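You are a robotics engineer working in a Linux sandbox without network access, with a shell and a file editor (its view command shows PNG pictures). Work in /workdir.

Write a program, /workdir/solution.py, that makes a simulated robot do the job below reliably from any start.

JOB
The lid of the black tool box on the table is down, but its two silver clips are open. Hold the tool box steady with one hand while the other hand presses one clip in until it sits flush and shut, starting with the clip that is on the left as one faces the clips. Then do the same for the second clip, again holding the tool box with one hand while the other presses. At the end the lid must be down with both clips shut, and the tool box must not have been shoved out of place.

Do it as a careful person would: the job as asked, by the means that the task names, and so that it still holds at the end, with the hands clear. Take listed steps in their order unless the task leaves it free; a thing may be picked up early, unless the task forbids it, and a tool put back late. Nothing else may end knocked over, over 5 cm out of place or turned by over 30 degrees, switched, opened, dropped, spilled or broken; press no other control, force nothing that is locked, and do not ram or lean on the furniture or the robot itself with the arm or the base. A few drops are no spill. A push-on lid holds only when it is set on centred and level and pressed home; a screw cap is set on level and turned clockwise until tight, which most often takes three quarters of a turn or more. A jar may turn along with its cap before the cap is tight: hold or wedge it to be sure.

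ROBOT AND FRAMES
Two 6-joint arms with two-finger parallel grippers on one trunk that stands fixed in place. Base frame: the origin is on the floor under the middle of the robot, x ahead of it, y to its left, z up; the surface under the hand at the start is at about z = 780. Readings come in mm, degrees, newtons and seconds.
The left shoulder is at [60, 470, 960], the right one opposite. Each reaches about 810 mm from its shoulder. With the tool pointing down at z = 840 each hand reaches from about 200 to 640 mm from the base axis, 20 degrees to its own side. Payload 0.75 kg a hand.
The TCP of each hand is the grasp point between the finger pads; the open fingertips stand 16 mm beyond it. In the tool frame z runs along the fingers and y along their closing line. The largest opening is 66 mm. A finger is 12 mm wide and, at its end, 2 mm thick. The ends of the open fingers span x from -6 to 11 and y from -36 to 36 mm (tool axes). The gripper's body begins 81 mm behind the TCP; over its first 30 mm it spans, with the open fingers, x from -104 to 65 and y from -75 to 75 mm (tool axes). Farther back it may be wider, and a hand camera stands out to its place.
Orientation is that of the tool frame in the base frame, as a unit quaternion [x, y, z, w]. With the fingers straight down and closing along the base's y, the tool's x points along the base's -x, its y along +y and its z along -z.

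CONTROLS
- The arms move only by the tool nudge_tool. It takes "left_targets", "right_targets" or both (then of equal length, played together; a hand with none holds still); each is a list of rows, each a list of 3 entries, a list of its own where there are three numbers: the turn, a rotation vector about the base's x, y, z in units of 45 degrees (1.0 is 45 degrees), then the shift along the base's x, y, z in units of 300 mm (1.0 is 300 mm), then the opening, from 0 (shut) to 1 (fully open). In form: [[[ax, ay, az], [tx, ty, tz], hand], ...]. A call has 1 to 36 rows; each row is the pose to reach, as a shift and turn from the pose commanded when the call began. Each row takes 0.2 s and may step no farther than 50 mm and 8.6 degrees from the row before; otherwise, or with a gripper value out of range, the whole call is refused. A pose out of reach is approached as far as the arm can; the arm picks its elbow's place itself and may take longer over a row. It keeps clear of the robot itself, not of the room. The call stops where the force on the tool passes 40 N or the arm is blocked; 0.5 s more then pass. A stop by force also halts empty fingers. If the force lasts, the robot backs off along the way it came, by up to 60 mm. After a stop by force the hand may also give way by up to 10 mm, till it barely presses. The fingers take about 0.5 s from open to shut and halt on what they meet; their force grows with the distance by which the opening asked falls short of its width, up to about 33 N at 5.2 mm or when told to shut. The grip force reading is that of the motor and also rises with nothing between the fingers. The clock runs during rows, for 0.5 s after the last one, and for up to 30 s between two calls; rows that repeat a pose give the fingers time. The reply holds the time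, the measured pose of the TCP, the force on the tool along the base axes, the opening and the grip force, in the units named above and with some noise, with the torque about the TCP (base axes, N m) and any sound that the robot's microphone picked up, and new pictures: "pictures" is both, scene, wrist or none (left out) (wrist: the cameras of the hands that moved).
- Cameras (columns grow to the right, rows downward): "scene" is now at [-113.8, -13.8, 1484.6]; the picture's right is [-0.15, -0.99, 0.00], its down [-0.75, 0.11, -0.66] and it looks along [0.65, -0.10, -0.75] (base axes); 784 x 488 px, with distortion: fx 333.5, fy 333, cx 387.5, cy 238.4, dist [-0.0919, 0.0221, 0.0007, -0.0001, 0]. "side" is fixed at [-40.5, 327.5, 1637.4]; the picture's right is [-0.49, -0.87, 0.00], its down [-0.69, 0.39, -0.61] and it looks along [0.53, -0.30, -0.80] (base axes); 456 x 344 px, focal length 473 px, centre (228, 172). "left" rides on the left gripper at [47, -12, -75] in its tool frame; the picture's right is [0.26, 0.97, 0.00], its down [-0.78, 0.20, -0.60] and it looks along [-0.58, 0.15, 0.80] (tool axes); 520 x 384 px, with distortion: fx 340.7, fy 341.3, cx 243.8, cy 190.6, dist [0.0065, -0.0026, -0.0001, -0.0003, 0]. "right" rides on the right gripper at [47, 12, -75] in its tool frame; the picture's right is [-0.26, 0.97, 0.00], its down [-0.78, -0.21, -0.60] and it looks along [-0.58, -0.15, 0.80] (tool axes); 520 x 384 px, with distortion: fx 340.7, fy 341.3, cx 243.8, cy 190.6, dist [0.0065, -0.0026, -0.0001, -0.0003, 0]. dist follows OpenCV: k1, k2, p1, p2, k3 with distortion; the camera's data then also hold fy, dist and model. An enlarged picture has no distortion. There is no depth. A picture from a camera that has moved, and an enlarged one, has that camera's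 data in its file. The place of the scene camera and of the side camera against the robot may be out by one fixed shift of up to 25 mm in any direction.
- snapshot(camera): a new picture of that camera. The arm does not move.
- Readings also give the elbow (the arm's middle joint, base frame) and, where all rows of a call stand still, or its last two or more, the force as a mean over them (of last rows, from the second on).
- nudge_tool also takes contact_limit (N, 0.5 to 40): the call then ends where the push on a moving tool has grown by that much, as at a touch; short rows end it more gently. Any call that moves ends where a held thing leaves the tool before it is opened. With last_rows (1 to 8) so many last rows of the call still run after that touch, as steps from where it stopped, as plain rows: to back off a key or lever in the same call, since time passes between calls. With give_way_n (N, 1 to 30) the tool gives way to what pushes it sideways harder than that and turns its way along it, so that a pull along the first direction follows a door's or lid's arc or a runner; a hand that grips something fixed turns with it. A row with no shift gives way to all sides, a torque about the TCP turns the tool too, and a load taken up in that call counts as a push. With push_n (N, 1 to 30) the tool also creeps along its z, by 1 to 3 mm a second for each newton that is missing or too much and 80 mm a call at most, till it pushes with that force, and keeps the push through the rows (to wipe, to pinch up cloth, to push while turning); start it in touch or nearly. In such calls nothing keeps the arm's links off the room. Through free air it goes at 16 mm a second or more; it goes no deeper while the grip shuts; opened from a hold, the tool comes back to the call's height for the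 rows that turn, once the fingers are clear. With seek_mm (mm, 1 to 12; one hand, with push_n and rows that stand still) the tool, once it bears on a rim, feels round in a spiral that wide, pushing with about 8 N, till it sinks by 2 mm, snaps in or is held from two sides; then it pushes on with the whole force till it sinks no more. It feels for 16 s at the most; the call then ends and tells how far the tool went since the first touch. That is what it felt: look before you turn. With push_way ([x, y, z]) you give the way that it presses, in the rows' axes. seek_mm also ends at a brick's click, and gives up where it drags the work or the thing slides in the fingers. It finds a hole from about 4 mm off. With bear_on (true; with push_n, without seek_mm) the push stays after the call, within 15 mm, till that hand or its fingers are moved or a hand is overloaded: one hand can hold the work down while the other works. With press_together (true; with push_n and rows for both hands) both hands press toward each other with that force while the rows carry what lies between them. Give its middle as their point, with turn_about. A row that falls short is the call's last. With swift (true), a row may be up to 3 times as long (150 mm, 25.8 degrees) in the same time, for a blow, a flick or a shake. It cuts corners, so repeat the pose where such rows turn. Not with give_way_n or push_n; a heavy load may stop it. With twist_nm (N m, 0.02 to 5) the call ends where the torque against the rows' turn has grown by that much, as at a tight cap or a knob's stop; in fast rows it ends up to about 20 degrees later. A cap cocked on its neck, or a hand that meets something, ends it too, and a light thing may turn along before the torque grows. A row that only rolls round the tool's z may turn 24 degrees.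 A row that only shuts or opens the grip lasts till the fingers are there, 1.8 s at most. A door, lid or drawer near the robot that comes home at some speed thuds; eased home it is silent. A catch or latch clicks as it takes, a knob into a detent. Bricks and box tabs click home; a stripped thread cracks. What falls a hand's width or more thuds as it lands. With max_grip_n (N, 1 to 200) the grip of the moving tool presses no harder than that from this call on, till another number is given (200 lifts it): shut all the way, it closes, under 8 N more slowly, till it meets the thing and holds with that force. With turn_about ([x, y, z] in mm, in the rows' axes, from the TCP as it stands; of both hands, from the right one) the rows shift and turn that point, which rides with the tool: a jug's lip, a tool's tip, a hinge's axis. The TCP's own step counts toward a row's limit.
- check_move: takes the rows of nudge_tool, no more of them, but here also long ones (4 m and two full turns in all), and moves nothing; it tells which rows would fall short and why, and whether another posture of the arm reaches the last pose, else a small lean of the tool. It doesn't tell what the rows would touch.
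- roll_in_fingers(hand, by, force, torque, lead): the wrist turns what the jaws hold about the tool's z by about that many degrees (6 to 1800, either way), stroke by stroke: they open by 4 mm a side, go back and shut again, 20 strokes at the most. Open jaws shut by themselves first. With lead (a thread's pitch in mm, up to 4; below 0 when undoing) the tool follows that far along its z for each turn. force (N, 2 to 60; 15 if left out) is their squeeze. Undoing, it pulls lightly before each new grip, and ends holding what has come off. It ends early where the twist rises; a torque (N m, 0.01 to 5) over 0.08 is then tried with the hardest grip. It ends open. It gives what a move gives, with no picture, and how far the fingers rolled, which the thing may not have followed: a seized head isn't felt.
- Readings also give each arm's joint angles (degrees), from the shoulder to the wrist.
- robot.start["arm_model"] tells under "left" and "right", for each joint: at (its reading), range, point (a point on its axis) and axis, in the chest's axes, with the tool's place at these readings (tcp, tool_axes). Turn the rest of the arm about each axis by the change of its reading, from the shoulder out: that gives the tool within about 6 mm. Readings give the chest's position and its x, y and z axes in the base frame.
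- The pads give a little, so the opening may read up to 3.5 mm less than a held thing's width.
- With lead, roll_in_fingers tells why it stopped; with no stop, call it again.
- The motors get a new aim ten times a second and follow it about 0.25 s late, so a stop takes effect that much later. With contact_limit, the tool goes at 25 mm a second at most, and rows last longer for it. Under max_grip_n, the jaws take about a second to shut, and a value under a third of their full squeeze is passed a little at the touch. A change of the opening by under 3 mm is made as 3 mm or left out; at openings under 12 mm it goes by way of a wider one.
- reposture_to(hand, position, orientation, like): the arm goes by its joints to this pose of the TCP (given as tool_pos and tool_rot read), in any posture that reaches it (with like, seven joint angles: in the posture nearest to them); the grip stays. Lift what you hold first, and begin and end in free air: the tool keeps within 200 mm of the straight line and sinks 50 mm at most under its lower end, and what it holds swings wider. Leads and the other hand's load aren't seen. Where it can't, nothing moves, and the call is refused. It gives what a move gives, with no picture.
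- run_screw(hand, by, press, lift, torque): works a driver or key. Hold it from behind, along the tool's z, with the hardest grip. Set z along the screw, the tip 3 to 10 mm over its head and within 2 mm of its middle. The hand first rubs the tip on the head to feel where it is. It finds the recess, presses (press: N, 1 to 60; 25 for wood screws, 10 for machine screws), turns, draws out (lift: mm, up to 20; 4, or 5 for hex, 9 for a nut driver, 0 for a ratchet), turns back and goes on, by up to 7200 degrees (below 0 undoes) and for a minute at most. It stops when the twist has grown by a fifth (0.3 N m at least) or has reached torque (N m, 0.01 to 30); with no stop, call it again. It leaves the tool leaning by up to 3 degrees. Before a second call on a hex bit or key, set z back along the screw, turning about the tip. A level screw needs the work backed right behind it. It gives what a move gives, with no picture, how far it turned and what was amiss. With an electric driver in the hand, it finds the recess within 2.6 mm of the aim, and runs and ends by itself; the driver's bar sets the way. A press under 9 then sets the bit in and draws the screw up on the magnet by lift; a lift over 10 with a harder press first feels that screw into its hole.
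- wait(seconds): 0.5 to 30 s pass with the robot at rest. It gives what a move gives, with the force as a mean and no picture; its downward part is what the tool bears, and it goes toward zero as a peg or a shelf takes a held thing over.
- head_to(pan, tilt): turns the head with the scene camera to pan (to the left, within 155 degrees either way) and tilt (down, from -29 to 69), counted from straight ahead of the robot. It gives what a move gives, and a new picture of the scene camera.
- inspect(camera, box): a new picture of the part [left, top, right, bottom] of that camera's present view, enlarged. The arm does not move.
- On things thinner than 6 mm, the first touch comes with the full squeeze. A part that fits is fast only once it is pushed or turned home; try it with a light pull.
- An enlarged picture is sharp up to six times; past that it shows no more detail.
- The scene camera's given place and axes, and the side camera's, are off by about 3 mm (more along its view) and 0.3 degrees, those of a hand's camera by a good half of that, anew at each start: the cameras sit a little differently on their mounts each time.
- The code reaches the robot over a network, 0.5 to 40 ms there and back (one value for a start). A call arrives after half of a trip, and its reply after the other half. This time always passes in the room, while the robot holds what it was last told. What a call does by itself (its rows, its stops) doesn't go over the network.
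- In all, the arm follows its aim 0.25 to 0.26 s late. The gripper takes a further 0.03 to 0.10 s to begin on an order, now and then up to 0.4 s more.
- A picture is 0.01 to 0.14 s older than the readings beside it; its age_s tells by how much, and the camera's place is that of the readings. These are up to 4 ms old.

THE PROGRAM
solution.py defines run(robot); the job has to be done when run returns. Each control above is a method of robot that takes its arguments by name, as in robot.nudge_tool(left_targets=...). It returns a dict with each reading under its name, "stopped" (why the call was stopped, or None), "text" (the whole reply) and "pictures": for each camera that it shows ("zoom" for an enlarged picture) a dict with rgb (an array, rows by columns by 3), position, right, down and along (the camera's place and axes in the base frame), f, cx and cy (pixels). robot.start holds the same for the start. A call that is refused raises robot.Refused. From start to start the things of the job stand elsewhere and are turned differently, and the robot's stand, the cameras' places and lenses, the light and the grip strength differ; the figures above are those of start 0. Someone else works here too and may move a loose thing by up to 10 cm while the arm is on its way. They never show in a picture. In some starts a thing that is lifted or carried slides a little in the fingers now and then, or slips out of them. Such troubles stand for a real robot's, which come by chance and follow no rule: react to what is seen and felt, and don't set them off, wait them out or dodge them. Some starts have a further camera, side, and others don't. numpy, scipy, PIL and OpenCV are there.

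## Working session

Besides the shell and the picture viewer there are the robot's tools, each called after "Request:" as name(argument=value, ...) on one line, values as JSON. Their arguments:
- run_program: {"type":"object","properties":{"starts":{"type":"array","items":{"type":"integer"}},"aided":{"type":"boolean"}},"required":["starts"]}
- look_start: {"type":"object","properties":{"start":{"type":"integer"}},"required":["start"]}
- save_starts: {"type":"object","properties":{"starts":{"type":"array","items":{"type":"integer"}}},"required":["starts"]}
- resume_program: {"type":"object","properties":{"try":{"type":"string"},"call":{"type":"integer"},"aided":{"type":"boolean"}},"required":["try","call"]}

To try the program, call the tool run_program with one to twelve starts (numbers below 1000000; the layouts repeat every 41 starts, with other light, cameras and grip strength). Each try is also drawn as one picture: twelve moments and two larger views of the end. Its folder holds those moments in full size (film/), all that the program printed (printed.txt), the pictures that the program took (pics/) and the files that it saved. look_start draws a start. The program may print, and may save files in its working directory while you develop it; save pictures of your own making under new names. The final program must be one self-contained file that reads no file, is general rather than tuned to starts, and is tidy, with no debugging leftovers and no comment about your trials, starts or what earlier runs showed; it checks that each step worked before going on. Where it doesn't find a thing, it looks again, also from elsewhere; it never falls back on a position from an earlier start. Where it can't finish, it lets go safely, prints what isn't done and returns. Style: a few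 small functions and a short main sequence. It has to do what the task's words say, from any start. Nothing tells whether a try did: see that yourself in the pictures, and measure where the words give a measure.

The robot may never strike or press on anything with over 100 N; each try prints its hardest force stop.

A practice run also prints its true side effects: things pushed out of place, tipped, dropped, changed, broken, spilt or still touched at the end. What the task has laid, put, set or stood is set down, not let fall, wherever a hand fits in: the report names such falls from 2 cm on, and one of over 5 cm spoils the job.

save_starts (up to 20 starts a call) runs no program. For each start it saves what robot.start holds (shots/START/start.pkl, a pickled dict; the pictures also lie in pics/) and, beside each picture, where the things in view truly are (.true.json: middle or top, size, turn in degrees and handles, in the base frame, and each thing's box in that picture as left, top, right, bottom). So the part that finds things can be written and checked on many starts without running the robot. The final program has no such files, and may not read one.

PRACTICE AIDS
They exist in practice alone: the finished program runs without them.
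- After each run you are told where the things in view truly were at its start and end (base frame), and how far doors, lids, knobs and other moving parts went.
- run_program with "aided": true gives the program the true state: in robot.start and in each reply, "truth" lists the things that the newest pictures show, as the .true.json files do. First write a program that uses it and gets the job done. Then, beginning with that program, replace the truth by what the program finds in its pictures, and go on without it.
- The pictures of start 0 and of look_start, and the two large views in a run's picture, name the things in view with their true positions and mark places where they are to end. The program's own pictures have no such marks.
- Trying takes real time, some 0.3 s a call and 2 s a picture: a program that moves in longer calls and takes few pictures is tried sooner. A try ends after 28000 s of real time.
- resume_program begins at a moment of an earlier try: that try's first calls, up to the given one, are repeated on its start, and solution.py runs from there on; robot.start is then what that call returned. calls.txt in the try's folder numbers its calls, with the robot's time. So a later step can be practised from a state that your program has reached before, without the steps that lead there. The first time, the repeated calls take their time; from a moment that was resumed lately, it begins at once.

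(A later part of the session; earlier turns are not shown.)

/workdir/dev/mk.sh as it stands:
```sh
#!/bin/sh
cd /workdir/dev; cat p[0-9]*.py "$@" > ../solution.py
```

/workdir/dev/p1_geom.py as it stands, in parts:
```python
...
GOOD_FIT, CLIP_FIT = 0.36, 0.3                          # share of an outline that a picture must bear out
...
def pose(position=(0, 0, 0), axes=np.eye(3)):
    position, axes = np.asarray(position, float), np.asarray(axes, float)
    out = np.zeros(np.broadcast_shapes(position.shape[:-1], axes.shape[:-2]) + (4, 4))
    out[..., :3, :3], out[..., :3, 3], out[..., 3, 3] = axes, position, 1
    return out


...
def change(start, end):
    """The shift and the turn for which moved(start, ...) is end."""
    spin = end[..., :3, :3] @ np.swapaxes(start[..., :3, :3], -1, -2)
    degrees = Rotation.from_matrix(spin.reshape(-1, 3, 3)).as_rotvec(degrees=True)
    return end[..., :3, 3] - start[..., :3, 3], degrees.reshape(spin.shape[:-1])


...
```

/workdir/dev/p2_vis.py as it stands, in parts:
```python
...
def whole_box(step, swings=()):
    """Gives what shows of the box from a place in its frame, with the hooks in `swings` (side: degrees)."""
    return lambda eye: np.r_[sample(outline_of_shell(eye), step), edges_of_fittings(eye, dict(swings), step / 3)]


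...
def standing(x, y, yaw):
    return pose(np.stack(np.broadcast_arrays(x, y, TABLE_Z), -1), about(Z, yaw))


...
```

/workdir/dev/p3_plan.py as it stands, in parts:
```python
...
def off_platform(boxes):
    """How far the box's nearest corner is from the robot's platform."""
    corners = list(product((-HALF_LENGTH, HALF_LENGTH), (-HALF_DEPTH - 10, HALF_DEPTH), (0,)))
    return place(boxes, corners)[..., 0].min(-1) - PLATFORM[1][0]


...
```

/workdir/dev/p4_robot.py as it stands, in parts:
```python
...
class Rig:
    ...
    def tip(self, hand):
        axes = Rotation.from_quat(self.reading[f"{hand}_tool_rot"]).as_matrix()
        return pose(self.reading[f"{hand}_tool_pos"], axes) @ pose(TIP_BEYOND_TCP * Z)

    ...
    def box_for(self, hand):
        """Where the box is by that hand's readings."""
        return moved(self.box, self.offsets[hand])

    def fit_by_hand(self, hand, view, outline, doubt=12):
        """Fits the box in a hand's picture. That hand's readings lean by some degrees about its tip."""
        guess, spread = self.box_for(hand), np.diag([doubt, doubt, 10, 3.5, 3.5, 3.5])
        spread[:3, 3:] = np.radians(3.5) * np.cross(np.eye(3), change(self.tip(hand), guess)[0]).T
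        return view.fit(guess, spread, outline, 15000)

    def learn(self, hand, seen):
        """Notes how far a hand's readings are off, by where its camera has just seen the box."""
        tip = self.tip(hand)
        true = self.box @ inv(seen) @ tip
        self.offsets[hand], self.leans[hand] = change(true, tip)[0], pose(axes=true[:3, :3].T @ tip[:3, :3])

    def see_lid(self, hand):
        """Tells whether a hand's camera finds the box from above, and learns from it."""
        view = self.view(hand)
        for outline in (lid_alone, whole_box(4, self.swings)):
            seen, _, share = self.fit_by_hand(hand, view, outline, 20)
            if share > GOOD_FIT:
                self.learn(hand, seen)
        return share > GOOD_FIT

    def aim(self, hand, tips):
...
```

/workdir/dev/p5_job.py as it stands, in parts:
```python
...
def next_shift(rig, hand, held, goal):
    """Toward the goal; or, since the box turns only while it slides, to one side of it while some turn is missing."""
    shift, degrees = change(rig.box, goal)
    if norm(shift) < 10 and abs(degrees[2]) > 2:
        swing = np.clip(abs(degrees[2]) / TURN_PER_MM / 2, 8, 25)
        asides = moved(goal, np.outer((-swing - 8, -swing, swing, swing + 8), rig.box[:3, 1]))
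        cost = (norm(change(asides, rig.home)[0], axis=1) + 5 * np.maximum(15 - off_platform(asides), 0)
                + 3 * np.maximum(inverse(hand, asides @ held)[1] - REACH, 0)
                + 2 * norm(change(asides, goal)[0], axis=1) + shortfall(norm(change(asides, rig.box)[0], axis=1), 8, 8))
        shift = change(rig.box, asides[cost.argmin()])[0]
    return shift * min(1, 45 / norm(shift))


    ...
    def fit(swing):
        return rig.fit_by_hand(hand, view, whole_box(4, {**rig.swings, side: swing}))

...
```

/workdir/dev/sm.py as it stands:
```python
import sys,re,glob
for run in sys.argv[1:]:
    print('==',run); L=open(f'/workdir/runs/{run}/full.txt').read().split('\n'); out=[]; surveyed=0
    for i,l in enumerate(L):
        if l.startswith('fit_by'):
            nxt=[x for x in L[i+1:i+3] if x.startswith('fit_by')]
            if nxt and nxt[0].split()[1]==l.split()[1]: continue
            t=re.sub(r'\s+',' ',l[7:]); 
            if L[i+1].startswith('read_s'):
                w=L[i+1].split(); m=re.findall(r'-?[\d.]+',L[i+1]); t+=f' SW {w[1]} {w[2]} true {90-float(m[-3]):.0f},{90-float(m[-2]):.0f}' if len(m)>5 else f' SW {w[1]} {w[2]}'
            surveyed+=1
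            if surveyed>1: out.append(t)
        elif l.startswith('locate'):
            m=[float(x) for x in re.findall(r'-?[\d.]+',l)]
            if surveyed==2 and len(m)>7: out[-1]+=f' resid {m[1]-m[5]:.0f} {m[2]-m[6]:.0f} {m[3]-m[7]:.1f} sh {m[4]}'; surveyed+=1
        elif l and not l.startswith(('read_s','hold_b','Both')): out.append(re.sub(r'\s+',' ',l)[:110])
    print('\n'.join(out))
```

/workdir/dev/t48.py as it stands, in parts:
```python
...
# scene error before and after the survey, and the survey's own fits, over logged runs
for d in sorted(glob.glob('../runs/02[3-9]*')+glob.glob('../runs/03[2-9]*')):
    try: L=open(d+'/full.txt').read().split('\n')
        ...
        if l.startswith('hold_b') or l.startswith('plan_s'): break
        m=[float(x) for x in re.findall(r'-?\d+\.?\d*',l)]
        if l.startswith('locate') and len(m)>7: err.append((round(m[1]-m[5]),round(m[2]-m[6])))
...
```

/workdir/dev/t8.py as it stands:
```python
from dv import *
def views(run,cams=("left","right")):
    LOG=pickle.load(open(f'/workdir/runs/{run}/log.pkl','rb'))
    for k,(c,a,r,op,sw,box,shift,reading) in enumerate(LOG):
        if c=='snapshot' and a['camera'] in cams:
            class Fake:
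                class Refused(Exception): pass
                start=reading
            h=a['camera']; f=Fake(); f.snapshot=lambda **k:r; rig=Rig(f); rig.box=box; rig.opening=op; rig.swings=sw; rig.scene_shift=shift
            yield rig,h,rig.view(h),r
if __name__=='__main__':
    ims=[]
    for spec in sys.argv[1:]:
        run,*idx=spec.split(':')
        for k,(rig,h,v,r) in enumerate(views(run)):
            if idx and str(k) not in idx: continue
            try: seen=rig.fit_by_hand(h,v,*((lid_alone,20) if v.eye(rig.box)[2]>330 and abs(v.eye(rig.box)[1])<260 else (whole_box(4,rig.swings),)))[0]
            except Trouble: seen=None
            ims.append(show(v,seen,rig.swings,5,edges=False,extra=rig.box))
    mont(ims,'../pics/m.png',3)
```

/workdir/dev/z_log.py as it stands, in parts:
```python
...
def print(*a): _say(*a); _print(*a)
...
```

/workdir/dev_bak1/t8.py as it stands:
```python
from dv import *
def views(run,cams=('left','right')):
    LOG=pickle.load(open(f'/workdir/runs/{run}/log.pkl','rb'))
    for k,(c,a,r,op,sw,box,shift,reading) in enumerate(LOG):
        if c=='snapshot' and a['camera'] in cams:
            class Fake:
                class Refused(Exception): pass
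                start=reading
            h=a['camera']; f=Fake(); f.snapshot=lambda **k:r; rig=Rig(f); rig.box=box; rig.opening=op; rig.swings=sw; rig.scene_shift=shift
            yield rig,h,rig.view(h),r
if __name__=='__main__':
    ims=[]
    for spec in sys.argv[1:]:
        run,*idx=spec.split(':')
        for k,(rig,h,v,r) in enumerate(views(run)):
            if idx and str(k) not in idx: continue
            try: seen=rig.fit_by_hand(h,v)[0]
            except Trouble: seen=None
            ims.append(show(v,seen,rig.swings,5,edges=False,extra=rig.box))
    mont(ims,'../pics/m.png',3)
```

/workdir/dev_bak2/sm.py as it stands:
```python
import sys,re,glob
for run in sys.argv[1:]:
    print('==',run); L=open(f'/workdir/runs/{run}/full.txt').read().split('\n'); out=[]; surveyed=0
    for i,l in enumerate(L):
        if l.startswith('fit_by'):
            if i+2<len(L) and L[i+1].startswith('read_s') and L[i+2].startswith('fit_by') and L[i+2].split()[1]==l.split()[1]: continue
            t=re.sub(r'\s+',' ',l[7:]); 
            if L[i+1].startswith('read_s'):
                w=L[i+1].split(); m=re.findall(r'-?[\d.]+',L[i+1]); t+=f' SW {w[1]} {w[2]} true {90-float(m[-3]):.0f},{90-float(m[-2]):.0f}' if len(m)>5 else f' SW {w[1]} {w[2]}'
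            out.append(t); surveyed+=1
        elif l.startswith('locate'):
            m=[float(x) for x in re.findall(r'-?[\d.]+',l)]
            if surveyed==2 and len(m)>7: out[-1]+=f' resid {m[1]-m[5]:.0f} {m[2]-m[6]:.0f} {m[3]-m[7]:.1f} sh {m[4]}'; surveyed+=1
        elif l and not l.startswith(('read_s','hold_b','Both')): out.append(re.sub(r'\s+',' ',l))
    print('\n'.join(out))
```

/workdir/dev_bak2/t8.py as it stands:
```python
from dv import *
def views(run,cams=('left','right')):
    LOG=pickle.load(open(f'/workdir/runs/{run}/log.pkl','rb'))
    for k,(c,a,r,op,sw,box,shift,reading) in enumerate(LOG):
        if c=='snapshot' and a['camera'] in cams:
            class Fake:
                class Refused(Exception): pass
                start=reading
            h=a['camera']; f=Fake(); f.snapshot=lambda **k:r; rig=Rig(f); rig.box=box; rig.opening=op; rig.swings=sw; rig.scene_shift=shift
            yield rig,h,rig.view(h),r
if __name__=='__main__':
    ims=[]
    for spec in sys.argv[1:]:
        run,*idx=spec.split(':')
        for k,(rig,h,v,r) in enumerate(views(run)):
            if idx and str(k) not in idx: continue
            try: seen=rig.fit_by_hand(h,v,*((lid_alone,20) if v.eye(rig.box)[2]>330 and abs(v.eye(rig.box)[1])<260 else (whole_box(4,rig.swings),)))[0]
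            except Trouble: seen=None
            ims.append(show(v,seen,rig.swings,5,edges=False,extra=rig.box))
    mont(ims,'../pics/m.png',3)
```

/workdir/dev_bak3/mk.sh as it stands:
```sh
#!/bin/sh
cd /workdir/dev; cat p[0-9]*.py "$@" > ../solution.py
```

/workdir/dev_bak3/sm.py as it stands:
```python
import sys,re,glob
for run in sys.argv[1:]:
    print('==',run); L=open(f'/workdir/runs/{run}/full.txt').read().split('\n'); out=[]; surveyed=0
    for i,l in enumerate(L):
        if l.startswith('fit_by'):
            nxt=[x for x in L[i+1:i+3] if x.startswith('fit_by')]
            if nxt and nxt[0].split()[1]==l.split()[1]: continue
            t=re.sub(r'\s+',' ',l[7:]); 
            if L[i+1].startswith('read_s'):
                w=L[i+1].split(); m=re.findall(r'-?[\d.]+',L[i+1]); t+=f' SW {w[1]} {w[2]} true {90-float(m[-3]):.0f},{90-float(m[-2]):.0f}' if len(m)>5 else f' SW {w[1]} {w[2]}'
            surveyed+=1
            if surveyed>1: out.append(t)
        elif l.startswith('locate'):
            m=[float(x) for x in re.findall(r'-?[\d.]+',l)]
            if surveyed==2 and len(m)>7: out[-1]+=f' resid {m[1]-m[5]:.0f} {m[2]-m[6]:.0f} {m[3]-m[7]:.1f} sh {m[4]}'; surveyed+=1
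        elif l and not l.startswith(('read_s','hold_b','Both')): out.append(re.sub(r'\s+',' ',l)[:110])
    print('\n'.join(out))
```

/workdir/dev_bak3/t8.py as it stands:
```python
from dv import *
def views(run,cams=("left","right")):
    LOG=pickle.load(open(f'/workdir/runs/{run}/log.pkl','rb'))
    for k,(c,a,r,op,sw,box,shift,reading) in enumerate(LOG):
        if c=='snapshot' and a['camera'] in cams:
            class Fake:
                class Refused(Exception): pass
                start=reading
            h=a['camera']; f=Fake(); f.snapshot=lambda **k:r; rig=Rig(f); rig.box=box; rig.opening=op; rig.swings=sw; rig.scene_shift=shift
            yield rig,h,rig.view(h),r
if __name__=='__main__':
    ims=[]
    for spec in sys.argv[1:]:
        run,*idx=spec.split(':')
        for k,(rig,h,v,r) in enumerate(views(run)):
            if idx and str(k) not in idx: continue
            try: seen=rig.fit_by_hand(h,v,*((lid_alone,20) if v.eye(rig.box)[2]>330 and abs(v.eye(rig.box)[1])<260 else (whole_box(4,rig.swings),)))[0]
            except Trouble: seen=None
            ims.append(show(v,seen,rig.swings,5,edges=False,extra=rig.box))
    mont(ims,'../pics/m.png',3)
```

View /workdir/pics/m.png

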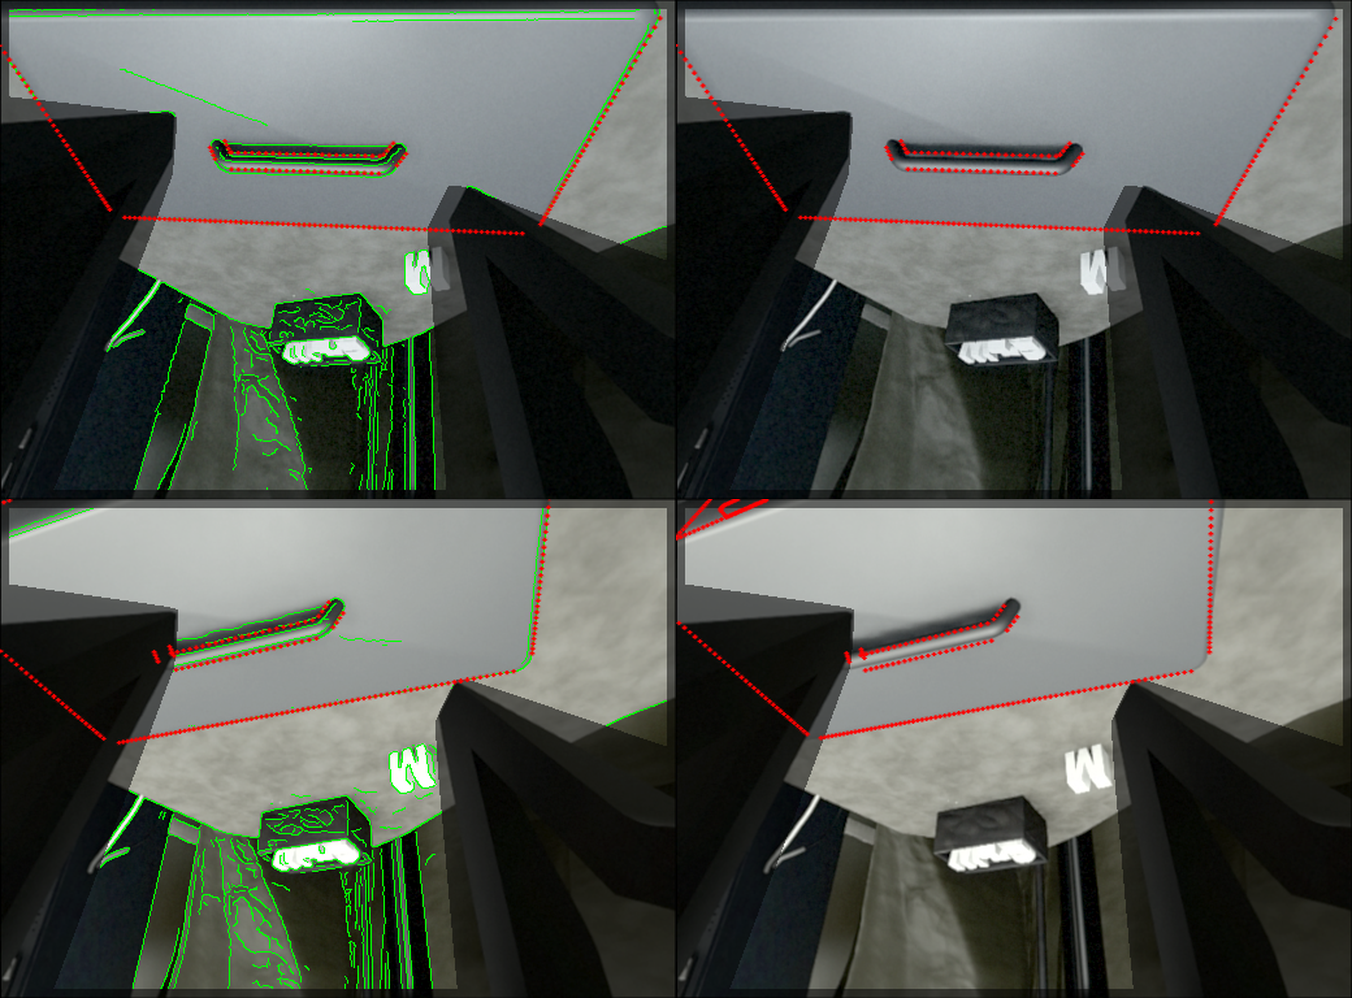

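```bash
cd /workdir/dev; cat > t50.py <<'E'
from t8 import *
runs=sorted(glob.glob('../runs/02[3-9]*')+glob.glob('../runs/03[2-9]*'))[int(sys.argv[1])::2]
for d in runs:
    run=d[8:]
    try: V=list(views(run))
    except Exception as e: continue
    for k,(rig,h,v,r) in enumerate(V):
        tp=(inv(rig.box)@rig.tip(h))[:3,3]
        if not(tp[2]>200 and abs(tp[0])<90 or tp[2]>260): continue
        off=lambda b:change(rig.box@inv(b)@rig.tip(h),rig.tip(h))[0]
        a,sa,ha=rig.fit_by_hand(h,v,lid_alone,20)
        b,sb,hb=rig.fit_by_hand(h,v,whole_box(4,rig.swings),20)
        print(run,k,h[0],f'{ha:.2f} {hb:.2f} {norm(off(a)-off(b)):.0f}',off(a).round(),off(b).round(),flush=True)
E
export OMP_NUM_THREADS=1; (timeout 570 python3 t50.py 0 > /tmp/a.txt 2>&1 & timeout 570 python3 t50.py 1 > /tmp/b.txt 2>&1; wait); cat /tmp/a.txt /tmp/b.txt | wc -l; cat /tmp/a.txt /tmp/b.txt | awk '$4<0.5 || $6>4' | sort; tail -qn1 /tmp/a.txt /tmp/b.txt
```

```text
162
023_start42 0 l 0.59 0.55 16 [-30.   4.   7.] [-16.  -5.   4.]
023_start42 1 l 0.59 0.55 17 [-30.   4.   7.] [-16.  -5.   4.]
023_start47 0 r 0.64 0.54 5 [-14.   5.   1.] [-11.   9.  -2.]
023_start52 0 l 0.64 0.58 26 [-17.  -1.  -1.] [  6. -15.   1.]
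023_start55 0 l 0.64 0.61 26 [-13.   4.  -0.] [  8. -10.   2.]
023_start55 1 l 0.64 0.60 26 [-13.   4.  -1.] [  9. -11.   3.]
023_start55 8 l 0.68 0.57 25 [  8. -16.  -2.] [ 2.  9. -2.]
024_start58 0 r 0.72 0.68 10 [-17.  -0.   3.] [-14.   7.  -3.]
024_start58 1 r 0.72 0.68 10 [-18.  -0.   3.] [-14.   7.  -3.]
024_start60 0 r 0.59 0.53 7 [-11.  -4.   7.] [-17.  -5.   3.]
024_start60 1 r 0.60 0.54 5 [-12.  -5.   6.] [-16.  -5.   3.]
024_start63 1 r 0.67 0.58 17 [-12. -22.   3.] [  2. -14.  -2.]
024_start69 0 l 0.57 0.56 9 [16. -5. -1.] [25. -3. -2.]
024_start69 1 l 0.58 0.56 8 [16. -4. -2.] [24. -5. -3.]
024_start69 2 l 0.57 0.57 6 [18. -4. -2.] [24. -4. -2.]
024_start69 3 l 0.57 0.57 7 [18. -3. -2.] [24. -3. -2.]
024_start69 4 l 0.52 0.56 7 [17. -4. -1.] [24. -4. -2.]
026_start100 0 l 0.62 0.51 12 [-16.  16.  -3.] [-5. 15.  3.]
026_start102 0 l 0.66 0.55 5 [-4. 11. -0.] [ 1. 10. -1.]
026_start105 0 r 0.71 0.66 5 [ 16. -11.   0.] [18. -9. -4.]
026_start108 0 l 0.59 0.57 5 [  7. -16.  -5.] [  6. -13.  -2.]
026_start69 0 l 0.57 0.56 8 [16. -4. -1.] [24. -3. -1.]
026_start83 0 l 0.64 0.58 8 [  4. -10.  -1.] [ 1. -4.  2.]
026_start90 0 l 0.61 0.59 6 [-28.  33.  -3.] [-30.  28.  -1.]
026_start92 0 l 0.59 0.57 8 [ 1.  9. -4.] [-1. 13.  3.]
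028_start104 0 r 0.67 0.61 16 [-17. -24.   4.] [ -3. -17.  -1.]
028_start111 0 l 0.69 0.55 7 [-3. -2. -2.] [-4.  5.  1.]
028_start67 0 l 0.63 0.56 31 [-12.  14.  -3.] [16.  0. -0.]
028_start70 0 r 0.64 0.60 9 [-16.  12.  -5.] [-12.  18.   0.]
029_start165 0 l 0.65 0.61 7 [ 6. -5.  1.] [ 2. -0.  5.]
029_start168 0 l 0.61 0.52 26 [-24.  36.  -7.] [-4. 20. -2.]
029_start174 0 l 0.60 0.60 8 [ 6. 13. -4.] [ 4. 16.  3.]
029_start175 0 l 0.66 0.56 36 [-20.  -9.   0.] [ 11. -23. -11.]
029_start178 0 l 0.64 0.61 28 [-23.  24.  -5.] [ 0. 10.  1.]
032_start214 4 r 0.74 0.73 5 [ 7. 13. -3.] [ 6. 11.  1.]
032_start229 0 l 0.66 0.60 6 [-7. 10. -1.] [-4.  6. -5.]
032_start33 6 r 0.59 0.65 13 [-17.  -9.   8.] [ -5. -10.   7.]
032_start40 0 r 0.65 0.61 10 [ 9. 20. -2.] [ 2. 14.  3.]
033_start122 0 r 0.63 0.59 12 [ 1.  9. -1.] [-8.  3.  3.]
033_start163 0 r 0.61 0.56 11 [ 2. 26. -2.] [-5. 19.  2.]
033_start40 0 r 0.65 0.60 10 [ 9. 20. -2.] [ 1. 14.  2.]
033_start78 0 l 0.69 0.50 69 [ 8. 10.  0.] [ 65. -26. -16.]
033_start81 0 l 0.65 0.62 10 [10.  8. -0.] [16.  1.  2.]
033_start78 4 r 0.61 0.61 1 [-44.   9.   3.] [-43.  10.   3.]
033_start81 6 r 0.71 0.70 0 [  6. -10.   2.] [  6. -10.   2.]
```

```bash
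cd /workdir/dev; cat > t51.py <<'E'
from t8 import *
import re
rows=[]
for l in open('/tmp/a.txt').readlines()+open('/tmp/b.txt').readlines():
    w=l.split(); run,k=w[0],int(w[1]); m=[float(x) for x in re.findall(r'-?\d+\.?\d*',' '.join(w[3:]))]
    L=open(f'../runs/{run}/full.txt').read().split('\n')
    if k: continue
    loc=[x for x in L if x.startswith('locate')][0]; q=[float(x) for x in re.findall(r'-?\d+\.?\d*',loc)]
    if len(q)<8: continue
    B=standing(q[5],q[6],q[7])@pose(3.4*Y)
    want=B[:2,3]-q[1:3]
    rows.append((m[0],m[1],*m[3:5],*m[6:8],*want))
R=np.array(rows); a,b,w=R[:,2:4],R[:,4:6],R[:,6:8]
def rep(n,o,g=.8): e=norm(g*o-w,axis=1); print(f'{n:10s} g{g} rms {np.sqrt((e**2).mean()):.1f} worst',np.sort(e)[-6:])
print(len(R)); rep('none',0*a)
for g in (.8,.65):
    rep('lid',a,g); rep('whole',b,g); rep('mean',(a+b)/2,g)
    rep('smaller',np.where((norm(a,axis=1)<norm(b,axis=1))[:,None],a,b),g)
    rep('share',np.where((R[:,0]>R[:,1])[:,None],a,b),g)
E
python3 t51.py; python3 sm.py 023_start55 032_start33 | grep -B1 take_h; python3 sm.py 029_start168 026_start90 023_start42 | grep -E "^(=|#)"
```

```text
64
none       g0.8 rms 16.6 worst [23.4 23.6 24.2 28.  28.3 30. ]
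lid        g0.8 rms 11.2 worst [15.7 15.8 17.4 24.5 25.1 27.6]
whole      g0.8 rms 11.6 worst [13.2 14.9 15.  15.3 34.7 49.9]
mean       g0.8 rms 10.1 worst [14.9 15.  15.3 17.4 21.2 23.5]
smaller    g0.8 rms 9.2 worst [14.6 14.9 15.  15.3 15.4 15.8]
share      g0.8 rms 11.2 worst [15.7 15.8 17.4 24.5 25.1 27.6]
lid        g0.65 rms 10.8 worst [16.2 17.8 18.  21.6 22.2 23.3]
whole      g0.65 rms 11.1 worst [14.2 14.7 14.9 15.  31.6 39.4]
mean       g0.65 rms 10.1 worst [15.2 15.2 16.  16.3 17.9 20.6]
smaller    g0.65 rms 9.7 worst [14.9 14.9 15.9 16.2 17.8 18. ]
share      g0.65 rms 10.8 worst [16.2 17.8 18.  21.6 22.2 23.3]
#22 right 0.68 [ 7.9 -18.5 4. ] [ 0.6 -0.3 -0.2]
take_h right [ 6.8 0. -7.3] [ 10.9 -17.2 3. ] 10.1
--
#103 left 0.58 [ 10.1 -14.8 -4.3] [ 1.9 -3.3 -1.3]
take_h left [-6.8 -1. -7.2] [ 9.5 -14.9 -3.8] 11.0
--
#211 left 0.69 [ 8.1 -17.4 -4.3] [ 1.2 -3.8 -2.4]
take_h left [-6.8 -1. -7.2] [ 8.6 -22.5 -3.8] 10.6
--
#21 right 0.56 [-5.7 1.8 -5.8] [ 2.8 1.7 -0.5]
take_h right [-6.8 -2. -7. ] [-5.9 -1.1 -3.1] 11.6 resid 1 2 -0.5 sh 0.6
--
#190 right 0.65 [-4.6 -9.8 7.6] [ 1. 1.5 -1.9]
take_h right [-6.8 -2. -7. ] [-1.8 -6.8 1.4] 11.6
== 029_start168
#30 left 0.38 [ 2.2 -29. -3.9] [ 1.1 -0.6 -4.5] SW -1.5 0.60 true 0,0
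#32 left 0.35 [ 2.4 -30.9 -5.6] [ 1.8 -0.9 -4.1] SW 0.0 0.60 true 0,0
#56 left 0.39 [ 1.5 -30.6 -5.8] [ 2.1 -1. -3.8] SW 90.0 0.66 true 90,0
#81 right 0.54 [ 27.9 -38. -3.9] [ 0.2 1.5 -5.7] SW 0.0 0.55 true 90,0
#83 right 0.34 [ 24.1 -43.3 -3.1] [ 0.4 1.8 -2. ] SW 1.5 0.38 true 90,0
#107 right 0.54 [ 26.2 -41.6 -2.7] [ 0.3 2.1 -3.3] SW 90.0 0.54 true 90,90
== 026_start90
#20 left 0.77 [ 18.8 -12.9 2.3] [ 0.1 2. -1.9]
#62 right 0.43 [ 5.4 -7.6 -16.8] [-4.6 1.1 0.6] SW 0.0 0.52 true 0,0
#87 right 0.39 [ 6.8 -7. -16.6] [-4.6 1.6 0.6] SW 90.0 0.45 true 90,0
#102 left 0.59 [15.2 -8.4 4. ] [ 0.2 -0.4 -1.9]
#185 left 0.38 [18.3 -8.2 2. ] [-1.4 -0.5 -1.9] SW 0.0 0.58 true 90,0
#208 left 0.43 [ 18.8 -13.1 3.3] [-1. -2.3 -1.9] SW 90.0 0.55 true 90,90
#221 left 0.68 [ 17.3 -15.9 4.5] [ 0.3 0.4 -1.7]
== 023_start42
#14 left 0.51 [-31. 6. 6.7] [ 0.8 -2.1 -2.8] resid -13 6 -0.1 sh 0.66
#30 right 0.54 [-1.4 -2.2 -3.4] [-1.5 1. 2.6] SW 0.0 0.50 true 0,0
#56 right 0.57 [ 0.4 -1.9 -5.3] [-0.5 0. 3.3] SW 90.0 0.57 true 90,0
#76 right 0.60 [ 4.1 -11.2 -11. ] [-2.1 -1.3 -0.5] SW 0.0 0.60 true 90,0
#102 right 0.46 [ -2.4 -13.4 -10.7] [-1.4 -0.5 -1.1] SW 90.0 0.44 true 90,90
```

```bash
cd /workdir/dev; python3 - <<'E'
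def sub(f,*pairs):
    s=open(f).read()
    for a,b in pairs:
        assert s.count(a)==1,(f,a)
        s=s.replace(a,b)
    open(f,'w').write(s)
sub('p4_robot.py',('''        """Tells whether a hand's camera finds the box from above, and learns from it."""
        view = self.view(hand)
        for outline in (lid_alone, whole_box(4, self.swings)):
            seen, _, share = self.fit_by_hand(hand, view, outline, 20)
            if share > GOOD_FIT:
                self.learn(hand, seen)
        return share > GOOD_FIT
''','''        """Tells whether a hand's camera finds the box from above, and learns from the least surprising good fit."""
        view, tip = self.view(hand), self.tip(hand)
        fits = [self.fit_by_hand(hand, view, outline, 20) for outline in (lid_alone, whole_box(4, self.swings))]
        enough = max(GOOD_FIT, *(0.8 * share for *_, share in fits))
        good = [seen for seen, _, share in fits if share > enough]
        if good:
            self.learn(hand, min(good, key=lambda seen: norm(change(self.box_for(hand) @ inv(seen) @ tip, tip)[0])))
        return bool(good)
'''))
sub('p5_job.py',("""    shift, degrees = change(rig.box, goal)
    if norm(shift) < 10""","""    shift, degrees = change(rig.box, goal)
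    shift[0] = max(shift[0], min(off_platform(rig.home), -5) - off_platform(rig.box))
    if norm(shift) < 10"""))
E
cat > t52.py <<'E'
from t8 import *
import re
for run in '033_start78 029_start175 029_start168 026_start90 023_start42 023_start55 029_start178 028_start67 023_start52 024_start69'.split()[int(sys.argv[1])::2]:
    L=open(f'../runs/{run}/full.txt').read().split('\n'); q=[float(x) for x in re.findall(r'-?\d+\.?\d*',[x for x in L if x.startswith('locate')][0])]
    want=(standing(q[5],q[6],q[7])@pose(3.4*Y))[:2,3]-q[1:3]; out=[]
    for k in range(4):
        rig,h,v,r=next(views(run)); ok=rig.see_lid(h); out.append(round(norm(.8*rig.offsets[h][:2]-want)) if ok else None)
    print(run,out)
E
export OMP_NUM_THREADS=1; (python3 t52.py 0 > /tmp/a2.txt 2>&1 & python3 t52.py 1 > /tmp/b2.txt 2>&1; wait); cat /tmp/a2.txt /tmp/b2.txt; ./mk.sh z_log.py; awk 'length>120' p*.py
```

```text
033_start78 [8, 8, 8, 8]
029_start168 [27, 27, 27, 27]
023_start42 [7, 7, 7, 7]
029_start178 [12, 12, 12, 12]
023_start52 [5, 5, 5, 5]
029_start175 [8, 8, 8, 8]
026_start90 [16, 16, 16, 16]
023_start55 [9, 9, 9, 9]
028_start67 [10, 10, 10, 10]
024_start69 [16, 16, 16, 16]
```

Request:
run_program(starts=[78,163,204,175,168,119,105,144,93,153], aided=true)

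```text
start 78: the program ran to its end; ended at 388 s after 226 calls; force stops 0; side effects: none; picture: runs/034_start78/film.png
truly, at the start (base frame, mm): tool box middle [427.0, 24.0, 842.0], turned 56.0 degrees; left tool box hook middle [448.0, -150.0, 870.0], turned to 90.0 degrees (shut 0.0, open 90.0); right tool box hook middle [597.0, 68.0, 870.0], turned to 90.0 degrees (shut 0.0, open 90.0); tool box lid middle [431.0, 21.0, 946.0], turned to -0.0 degrees (shut 0.0, open 105.0)
truly, at the end (base frame, mm): tool box middle [431.0, 25.0, 842.0], turned 56.0 degrees; left tool box hook middle [462.0, -138.0, 900.0], turned to 0.7 degrees (shut 0.0, open 90.0); right tool box hook middle [593.0, 60.0, 900.0], turned to 0.3 degrees (shut 0.0, open 90.0)
truly, parts that move: left tool box hook turns from 0 (shut) to 90 (open) degrees: 90 at the start, -0 to 90 on the way, 0.7 at the end; right tool box hook turns from 0 (shut) to 90 (open) degrees: 90 at the start, -0 to 90 on the way, 0.3 at the end; tool box lid turns from 0 (shut) to 105 (open) degrees: -0 at the start, -0 to -0 on the way, -0 at the end
Both clips are shut and the box is in its place.

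start 163: the program ran to its end; ended at 437 s after 228 calls; force stops 0; side effects: none; picture: runs/034_start163/film.png
truly, at the start (base frame, mm): tool box middle [391.0, -11.0, 842.0], turned 43.0 degrees; left tool box hook middle [374.0, -186.0, 870.0], turned to 90.0 degrees (shut 0.0, open 90.0); right tool box hook middle [566.0, -4.0, 870.0], turned to 90.0 degrees (shut 0.0, open 90.0); tool box lid middle [394.0, -15.0, 946.0], turned to -0.0 degrees (shut 0.0, open 105.0); swing handle middle [596.0, -710.0, 1167.0], turned to 38.0 degrees (shut 0.0, open 50.0)
truly, at the end (base frame, mm): tool box middle [394.0, -9.0, 842.0], turned 44.0 degrees; left tool box hook middle [390.0, -174.0, 900.0], turned to 0.8 degrees (shut 0.0, open 90.0); right tool box hook middle [559.0, -8.0, 900.0], turned to 0.2 degrees (shut 0.0, open 90.0)
truly, parts that move: left tool box hook turns from 0 (shut) to 90 (open) degrees: 90 at the start, -0 to 90 on the way, 0.8 at the end; right tool box hook turns from 0 (shut) to 90 (open) degrees: 90 at the start, -0 to 90 on the way, 0.2 at the end; tool box lid turns from 0 (shut) to 105 (open) degrees: -0 at the start, -0 to -0 on the way, -0 at the end; swing handle turns from 0 (shut) to 50 (open) degrees: 38 at the start, 38 to 38 on the way, 38 at the end
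shutting the right clip: the right hand does not get to its place
Both clips are shut and the box is in its place.

start 204: the program ran to its end; ended at 366 s after 207 calls; force stops 0; side effects: none; picture: runs/034_start204/film.png
truly, at the start (base frame, mm): tool box middle [391.0, -11.0, 842.0], turned 43.0 degrees; left tool box hook middle [374.0, -186.0, 870.0], turned to 90.0 degrees (shut 0.0, open 90.0); right tool box hook middle [566.0, -4.0, 870.0], turned to 90.0 degrees (shut 0.0, open 90.0); tool box lid middle [394.0, -15.0, 946.0], turned to -0.0 degrees (shut 0.0, open 105.0); swing handle middle [596.0, -710.0, 1167.0], turned to 38.0 degrees (shut 0.0, open 50.0)
truly, at the end (base frame, mm): tool box middle [389.0, -8.0, 842.0], turned 43.0 degrees; left tool box hook middle [382.0, -174.0, 900.0], turned to 0.7 degrees (shut 0.0, open 90.0); right tool box hook middle [554.0, -11.0, 900.0], turned to 0.3 degrees (shut 0.0, open 90.0)
truly, parts that move: left tool box hook turns from 0 (shut) to 90 (open) degrees: 90 at the start, -0 to 90 on the way, 0.7 at the end; right tool box hook turns from 0 (shut) to 90 (open) degrees: 90 at the start, -0 to 90 on the way, 0.3 at the end; tool box lid turns from 0 (shut) to 105 (open) degrees: -0 at the start, -0 to -0 on the way, -0 at the end; swing handle turns from 0 (shut) to 50 (open) degrees: 38 at the start, 38 to 38 on the way, 38 at the end
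Both clips are shut and the box is in its place.

start 175: the program ran to its end; ended at 355 s after 195 calls; force stops 0; side effects: none; picture: runs/034_start175/film.png
truly, at the start (base frame, mm): tool box middle [389.0, 10.0, 842.0], turned 69.0 degrees; left tool box hook middle [450.0, -154.0, 870.0], turned to 90.0 degrees (shut 0.0, open 90.0); right tool box hook middle [543.0, 94.0, 870.0], turned to 90.0 degrees (shut 0.0, open 90.0); tool box lid middle [394.0, 8.0, 946.0], turned to -0.0 degrees (shut 0.0, open 105.0)
truly, at the end (base frame, mm): tool box middle [389.0, 8.0, 842.0], turned 69.0 degrees; left tool box hook middle [454.0, -144.0, 900.0], turned to 0.6 degrees (shut 0.0, open 90.0); right tool box hook middle [539.0, 78.0, 900.0], turned to 0.2 degrees (shut 0.0, open 90.0)
truly, parts that move: left tool box hook turns from 0 (shut) to 90 (open) degrees: 90 at the start, -0 to 90 on the way, 0.6 at the end; right tool box hook turns from 0 (shut) to 90 (open) degrees: 90 at the start, -0 to 90 on the way, 0.2 at the end; tool box lid turns from 0 (shut) to 105 (open) degrees: -0 at the start, -0 to -0 on the way, -0 at the end
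Both clips are shut and the box is in its place.

start 168: the program ran to its end; ended at 261 s after 114 calls; force stops 0; side effects: none; picture: runs/034_start168/film.png
truly, at the start (base frame, mm): tool box middle [536.0, 84.0, 842.0], turned -115.0 degrees; left tool box hook middle [488.0, 252.0, 870.0], turned to 90.0 degrees (shut 0.0, open 90.0); right tool box hook middle [376.0, 13.0, 870.0], turned to 90.0 degrees (shut 0.0, open 90.0); tool box lid middle [531.0, 86.0, 946.0], turned to -0.0 degrees (shut 0.0, open 105.0)
truly, at the end (base frame, mm): tool box middle [538.0, 84.0, 842.0], turned -115.0 degrees; left tool box hook middle [484.0, 240.0, 900.0], turned to 0.4 degrees (shut 0.0, open 90.0); right tool box hook middle [384.0, 26.0, 900.0], turned to 0.1 degrees (shut 0.0, open 90.0)
truly, parts that move: left tool box hook turns from 0 (shut) to 90 (open) degrees: 90 at the start, -0 to 90 on the way, 0.4 at the end; right tool box hook turns from 0 (shut) to 90 (open) degrees: 90 at the start, -0 to 90 on the way, 0.1 at the end; tool box lid turns from 0 (shut) to 105 (open) degrees: -0 at the start, -0 to -0 on the way, -0 at the end
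Both clips are shut and the box is in its place.

start 119: the program ran to its end; ended at 391 s after 228 calls; force stops 0; side effects: none; picture: runs/034_start119/film.png
truly, at the start (base frame, mm): tool box middle [427.0, 24.0, 842.0], turned 56.0 degrees; left tool box hook middle [448.0, -150.0, 870.0], turned to 90.0 degrees (shut 0.0, open 90.0); right tool box hook middle [597.0, 68.0, 870.0], turned to 90.0 degrees (shut 0.0, open 90.0); tool box lid middle [431.0, 21.0, 946.0], turned to -0.0 degrees (shut 0.0, open 105.0)
truly, at the end (base frame, mm): tool box middle [430.0, 22.0, 842.0], turned 56.0 degrees; left tool box hook middle [460.0, -140.0, 900.0], turned to 0.8 degrees (shut 0.0, open 90.0); right tool box hook middle [591.0, 57.0, 900.0], turned to 0.3 degrees (shut 0.0, open 90.0)
truly, parts that move: left tool box hook turns from 0 (shut) to 90 (open) degrees: 90 at the start, -0 to 90 on the way, 0.8 at the end; right tool box hook turns from 0 (shut) to 90 (open) degrees: 90 at the start, -0 to 90 on the way, 0.3 at the end; tool box lid turns from 0 (shut) to 105 (open) degrees: -0 at the start, -0 to -0 on the way, -0 at the end
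Both clips are shut and the box is in its place.

start 105: the program ran to its end; ended at 366 s after 211 calls; force stops 0; side effects: none; picture: runs/034_start105/film.png
truly, at the start (base frame, mm): tool box middle [428.0, -54.0, 842.0], turned 144.0 degrees; left tool box hook middle [602.0, -38.0, 870.0], turned to 90.0 degrees (shut 0.0, open 90.0); right tool box hook middle [389.0, 117.0, 870.0], turned to 90.0 degrees (shut 0.0, open 90.0); tool box lid middle [431.0, -50.0, 946.0], turned to -0.0 degrees (shut 0.0, open 105.0)
truly, at the end (base frame, mm): tool box middle [430.0, -55.0, 842.0], turned 144.0 degrees; left tool box hook middle [593.0, -31.0, 900.0], turned to 0.5 degrees (shut 0.0, open 90.0); right tool box hook middle [401.0, 108.0, 900.0], turned to 0.2 degrees (shut 0.0, open 90.0)
truly, parts that move: left tool box hook turns from 0 (shut) to 90 (open) degrees: 90 at the start, -0 to 90 on the way, 0.5 at the end; right tool box hook turns from 0 (shut) to 90 (open) degrees: 90 at the start, -0 to 90 on the way, 0.2 at the end; tool box lid turns from 0 (shut) to 105 (open) degrees: -0 at the start, -0 to -0 on the way, -0 at the end
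Both clips are shut and the box is in its place.

start 144: the program ran to its end; ended at 351 s after 197 calls; force stops 0; side effects: none; picture: runs/034_start144/film.png
truly, at the start (base frame, mm): tool box middle [435.0, -105.0, 842.0], turned -160.0 degrees; left tool box hook middle [520.0, 48.0, 870.0], turned to 90.0 degrees (shut 0.0, open 90.0); right tool box hook middle [272.0, -42.0, 870.0], turned to 90.0 degrees (shut 0.0, open 90.0); tool box lid middle [433.0, -100.0, 946.0], turned to -0.0 degrees (shut 0.0, open 105.0)
truly, at the end (base frame, mm): tool box middle [436.0, -104.0, 842.0], turned -160.0 degrees; left tool box hook middle [508.0, 45.0, 900.0], turned to 0.6 degrees (shut 0.0, open 90.0); right tool box hook middle [285.0, -38.0, 900.0], turned to 0.2 degrees (shut 0.0, open 90.0)
truly, parts that move: left tool box hook turns from 0 (shut) to 90 (open) degrees: 90 at the start, -0 to 90 on the way, 0.6 at the end; right tool box hook turns from 0 (shut) to 90 (open) degrees: 90 at the start, -0 to 90 on the way, 0.2 at the end; tool box lid turns from 0 (shut) to 105 (open) degrees: -0 at the start, -0 to -0 on the way, -0 at the end
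Both clips are shut and the box is in its place.

start 93: the program ran to its end; ended at 357 s after 190 calls; force stops 0; side effects: none; picture: runs/034_start93/film.png
truly, at the start (base frame, mm): tool box middle [389.0, 10.0, 842.0], turned 69.0 degrees; left tool box hook middle [450.0, -154.0, 870.0], turned to 90.0 degrees (shut 0.0, open 90.0); right tool box hook middle [543.0, 94.0, 870.0], turned to 90.0 degrees (shut 0.0, open 90.0); tool box lid middle [394.0, 8.0, 946.0], turned to -0.0 degrees (shut 0.0, open 105.0)
truly, at the end (base frame, mm): tool box middle [389.0, 8.0, 842.0], turned 71.0 degrees; left tool box hook middle [458.0, -142.0, 900.0], turned to 0.6 degrees (shut 0.0, open 90.0); right tool box hook middle [536.0, 82.0, 900.0], turned to 0.2 degrees (shut 0.0, open 90.0)
truly, parts that move: left tool box hook turns from 0 (shut) to 90 (open) degrees: 90 at the start, -0 to 90 on the way, 0.6 at the end; right tool box hook turns from 0 (shut) to 90 (open) degrees: 90 at the start, -0 to 90 on the way, 0.2 at the end; tool box lid turns from 0 (shut) to 105 (open) degrees: -0 at the start, -0 to -0 on the way, -0 at the end
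Both clips are shut and the box is in its place.

start 153: the program ran to its end; ended at 348 s after 196 calls; force stops 1, the hardest at 40 N; side effects: none; picture: runs/034_start153/film.png
truly, at the start (base frame, mm): tool box middle [455.0, 50.0, 842.0], turned 144.0 degrees; left tool box hook middle [629.0, 65.0, 870.0], turned to 90.0 degrees (shut 0.0, open 90.0); right tool box hook middle [416.0, 221.0, 870.0], turned to 90.0 degrees (shut 0.0, open 90.0); tool box lid middle [458.0, 54.0, 946.0], turned to -0.0 degrees (shut 0.0, open 105.0)
truly, at the end (base frame, mm): tool box middle [457.0, 49.0, 842.0], turned 146.0 degrees; left tool box hook middle [620.0, 77.0, 900.0], turned to 0.4 degrees (shut 0.0, open 90.0); right tool box hook middle [424.0, 210.0, 900.0], turned to 0.2 degrees (shut 0.0, open 90.0)
truly, parts that move: left tool box hook turns from 0 (shut) to 90 (open) degrees: 90 at the start, -0 to 90 on the way, 0.4 at the end; right tool box hook turns from 0 (shut) to 90 (open) degrees: 90 at the start, -0 to 90 on the way, 0.2 at the end; tool box lid turns from 0 (shut) to 105 (open) degrees: -0 at the start, -0 to -0 on the way, -0 at the end
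  STOP 104 stopped in row 7 (left hand): the force on the tool passed its limit at 40 N (the readings are from after the stop); the
Both clips are shut and the box is in its place.
```

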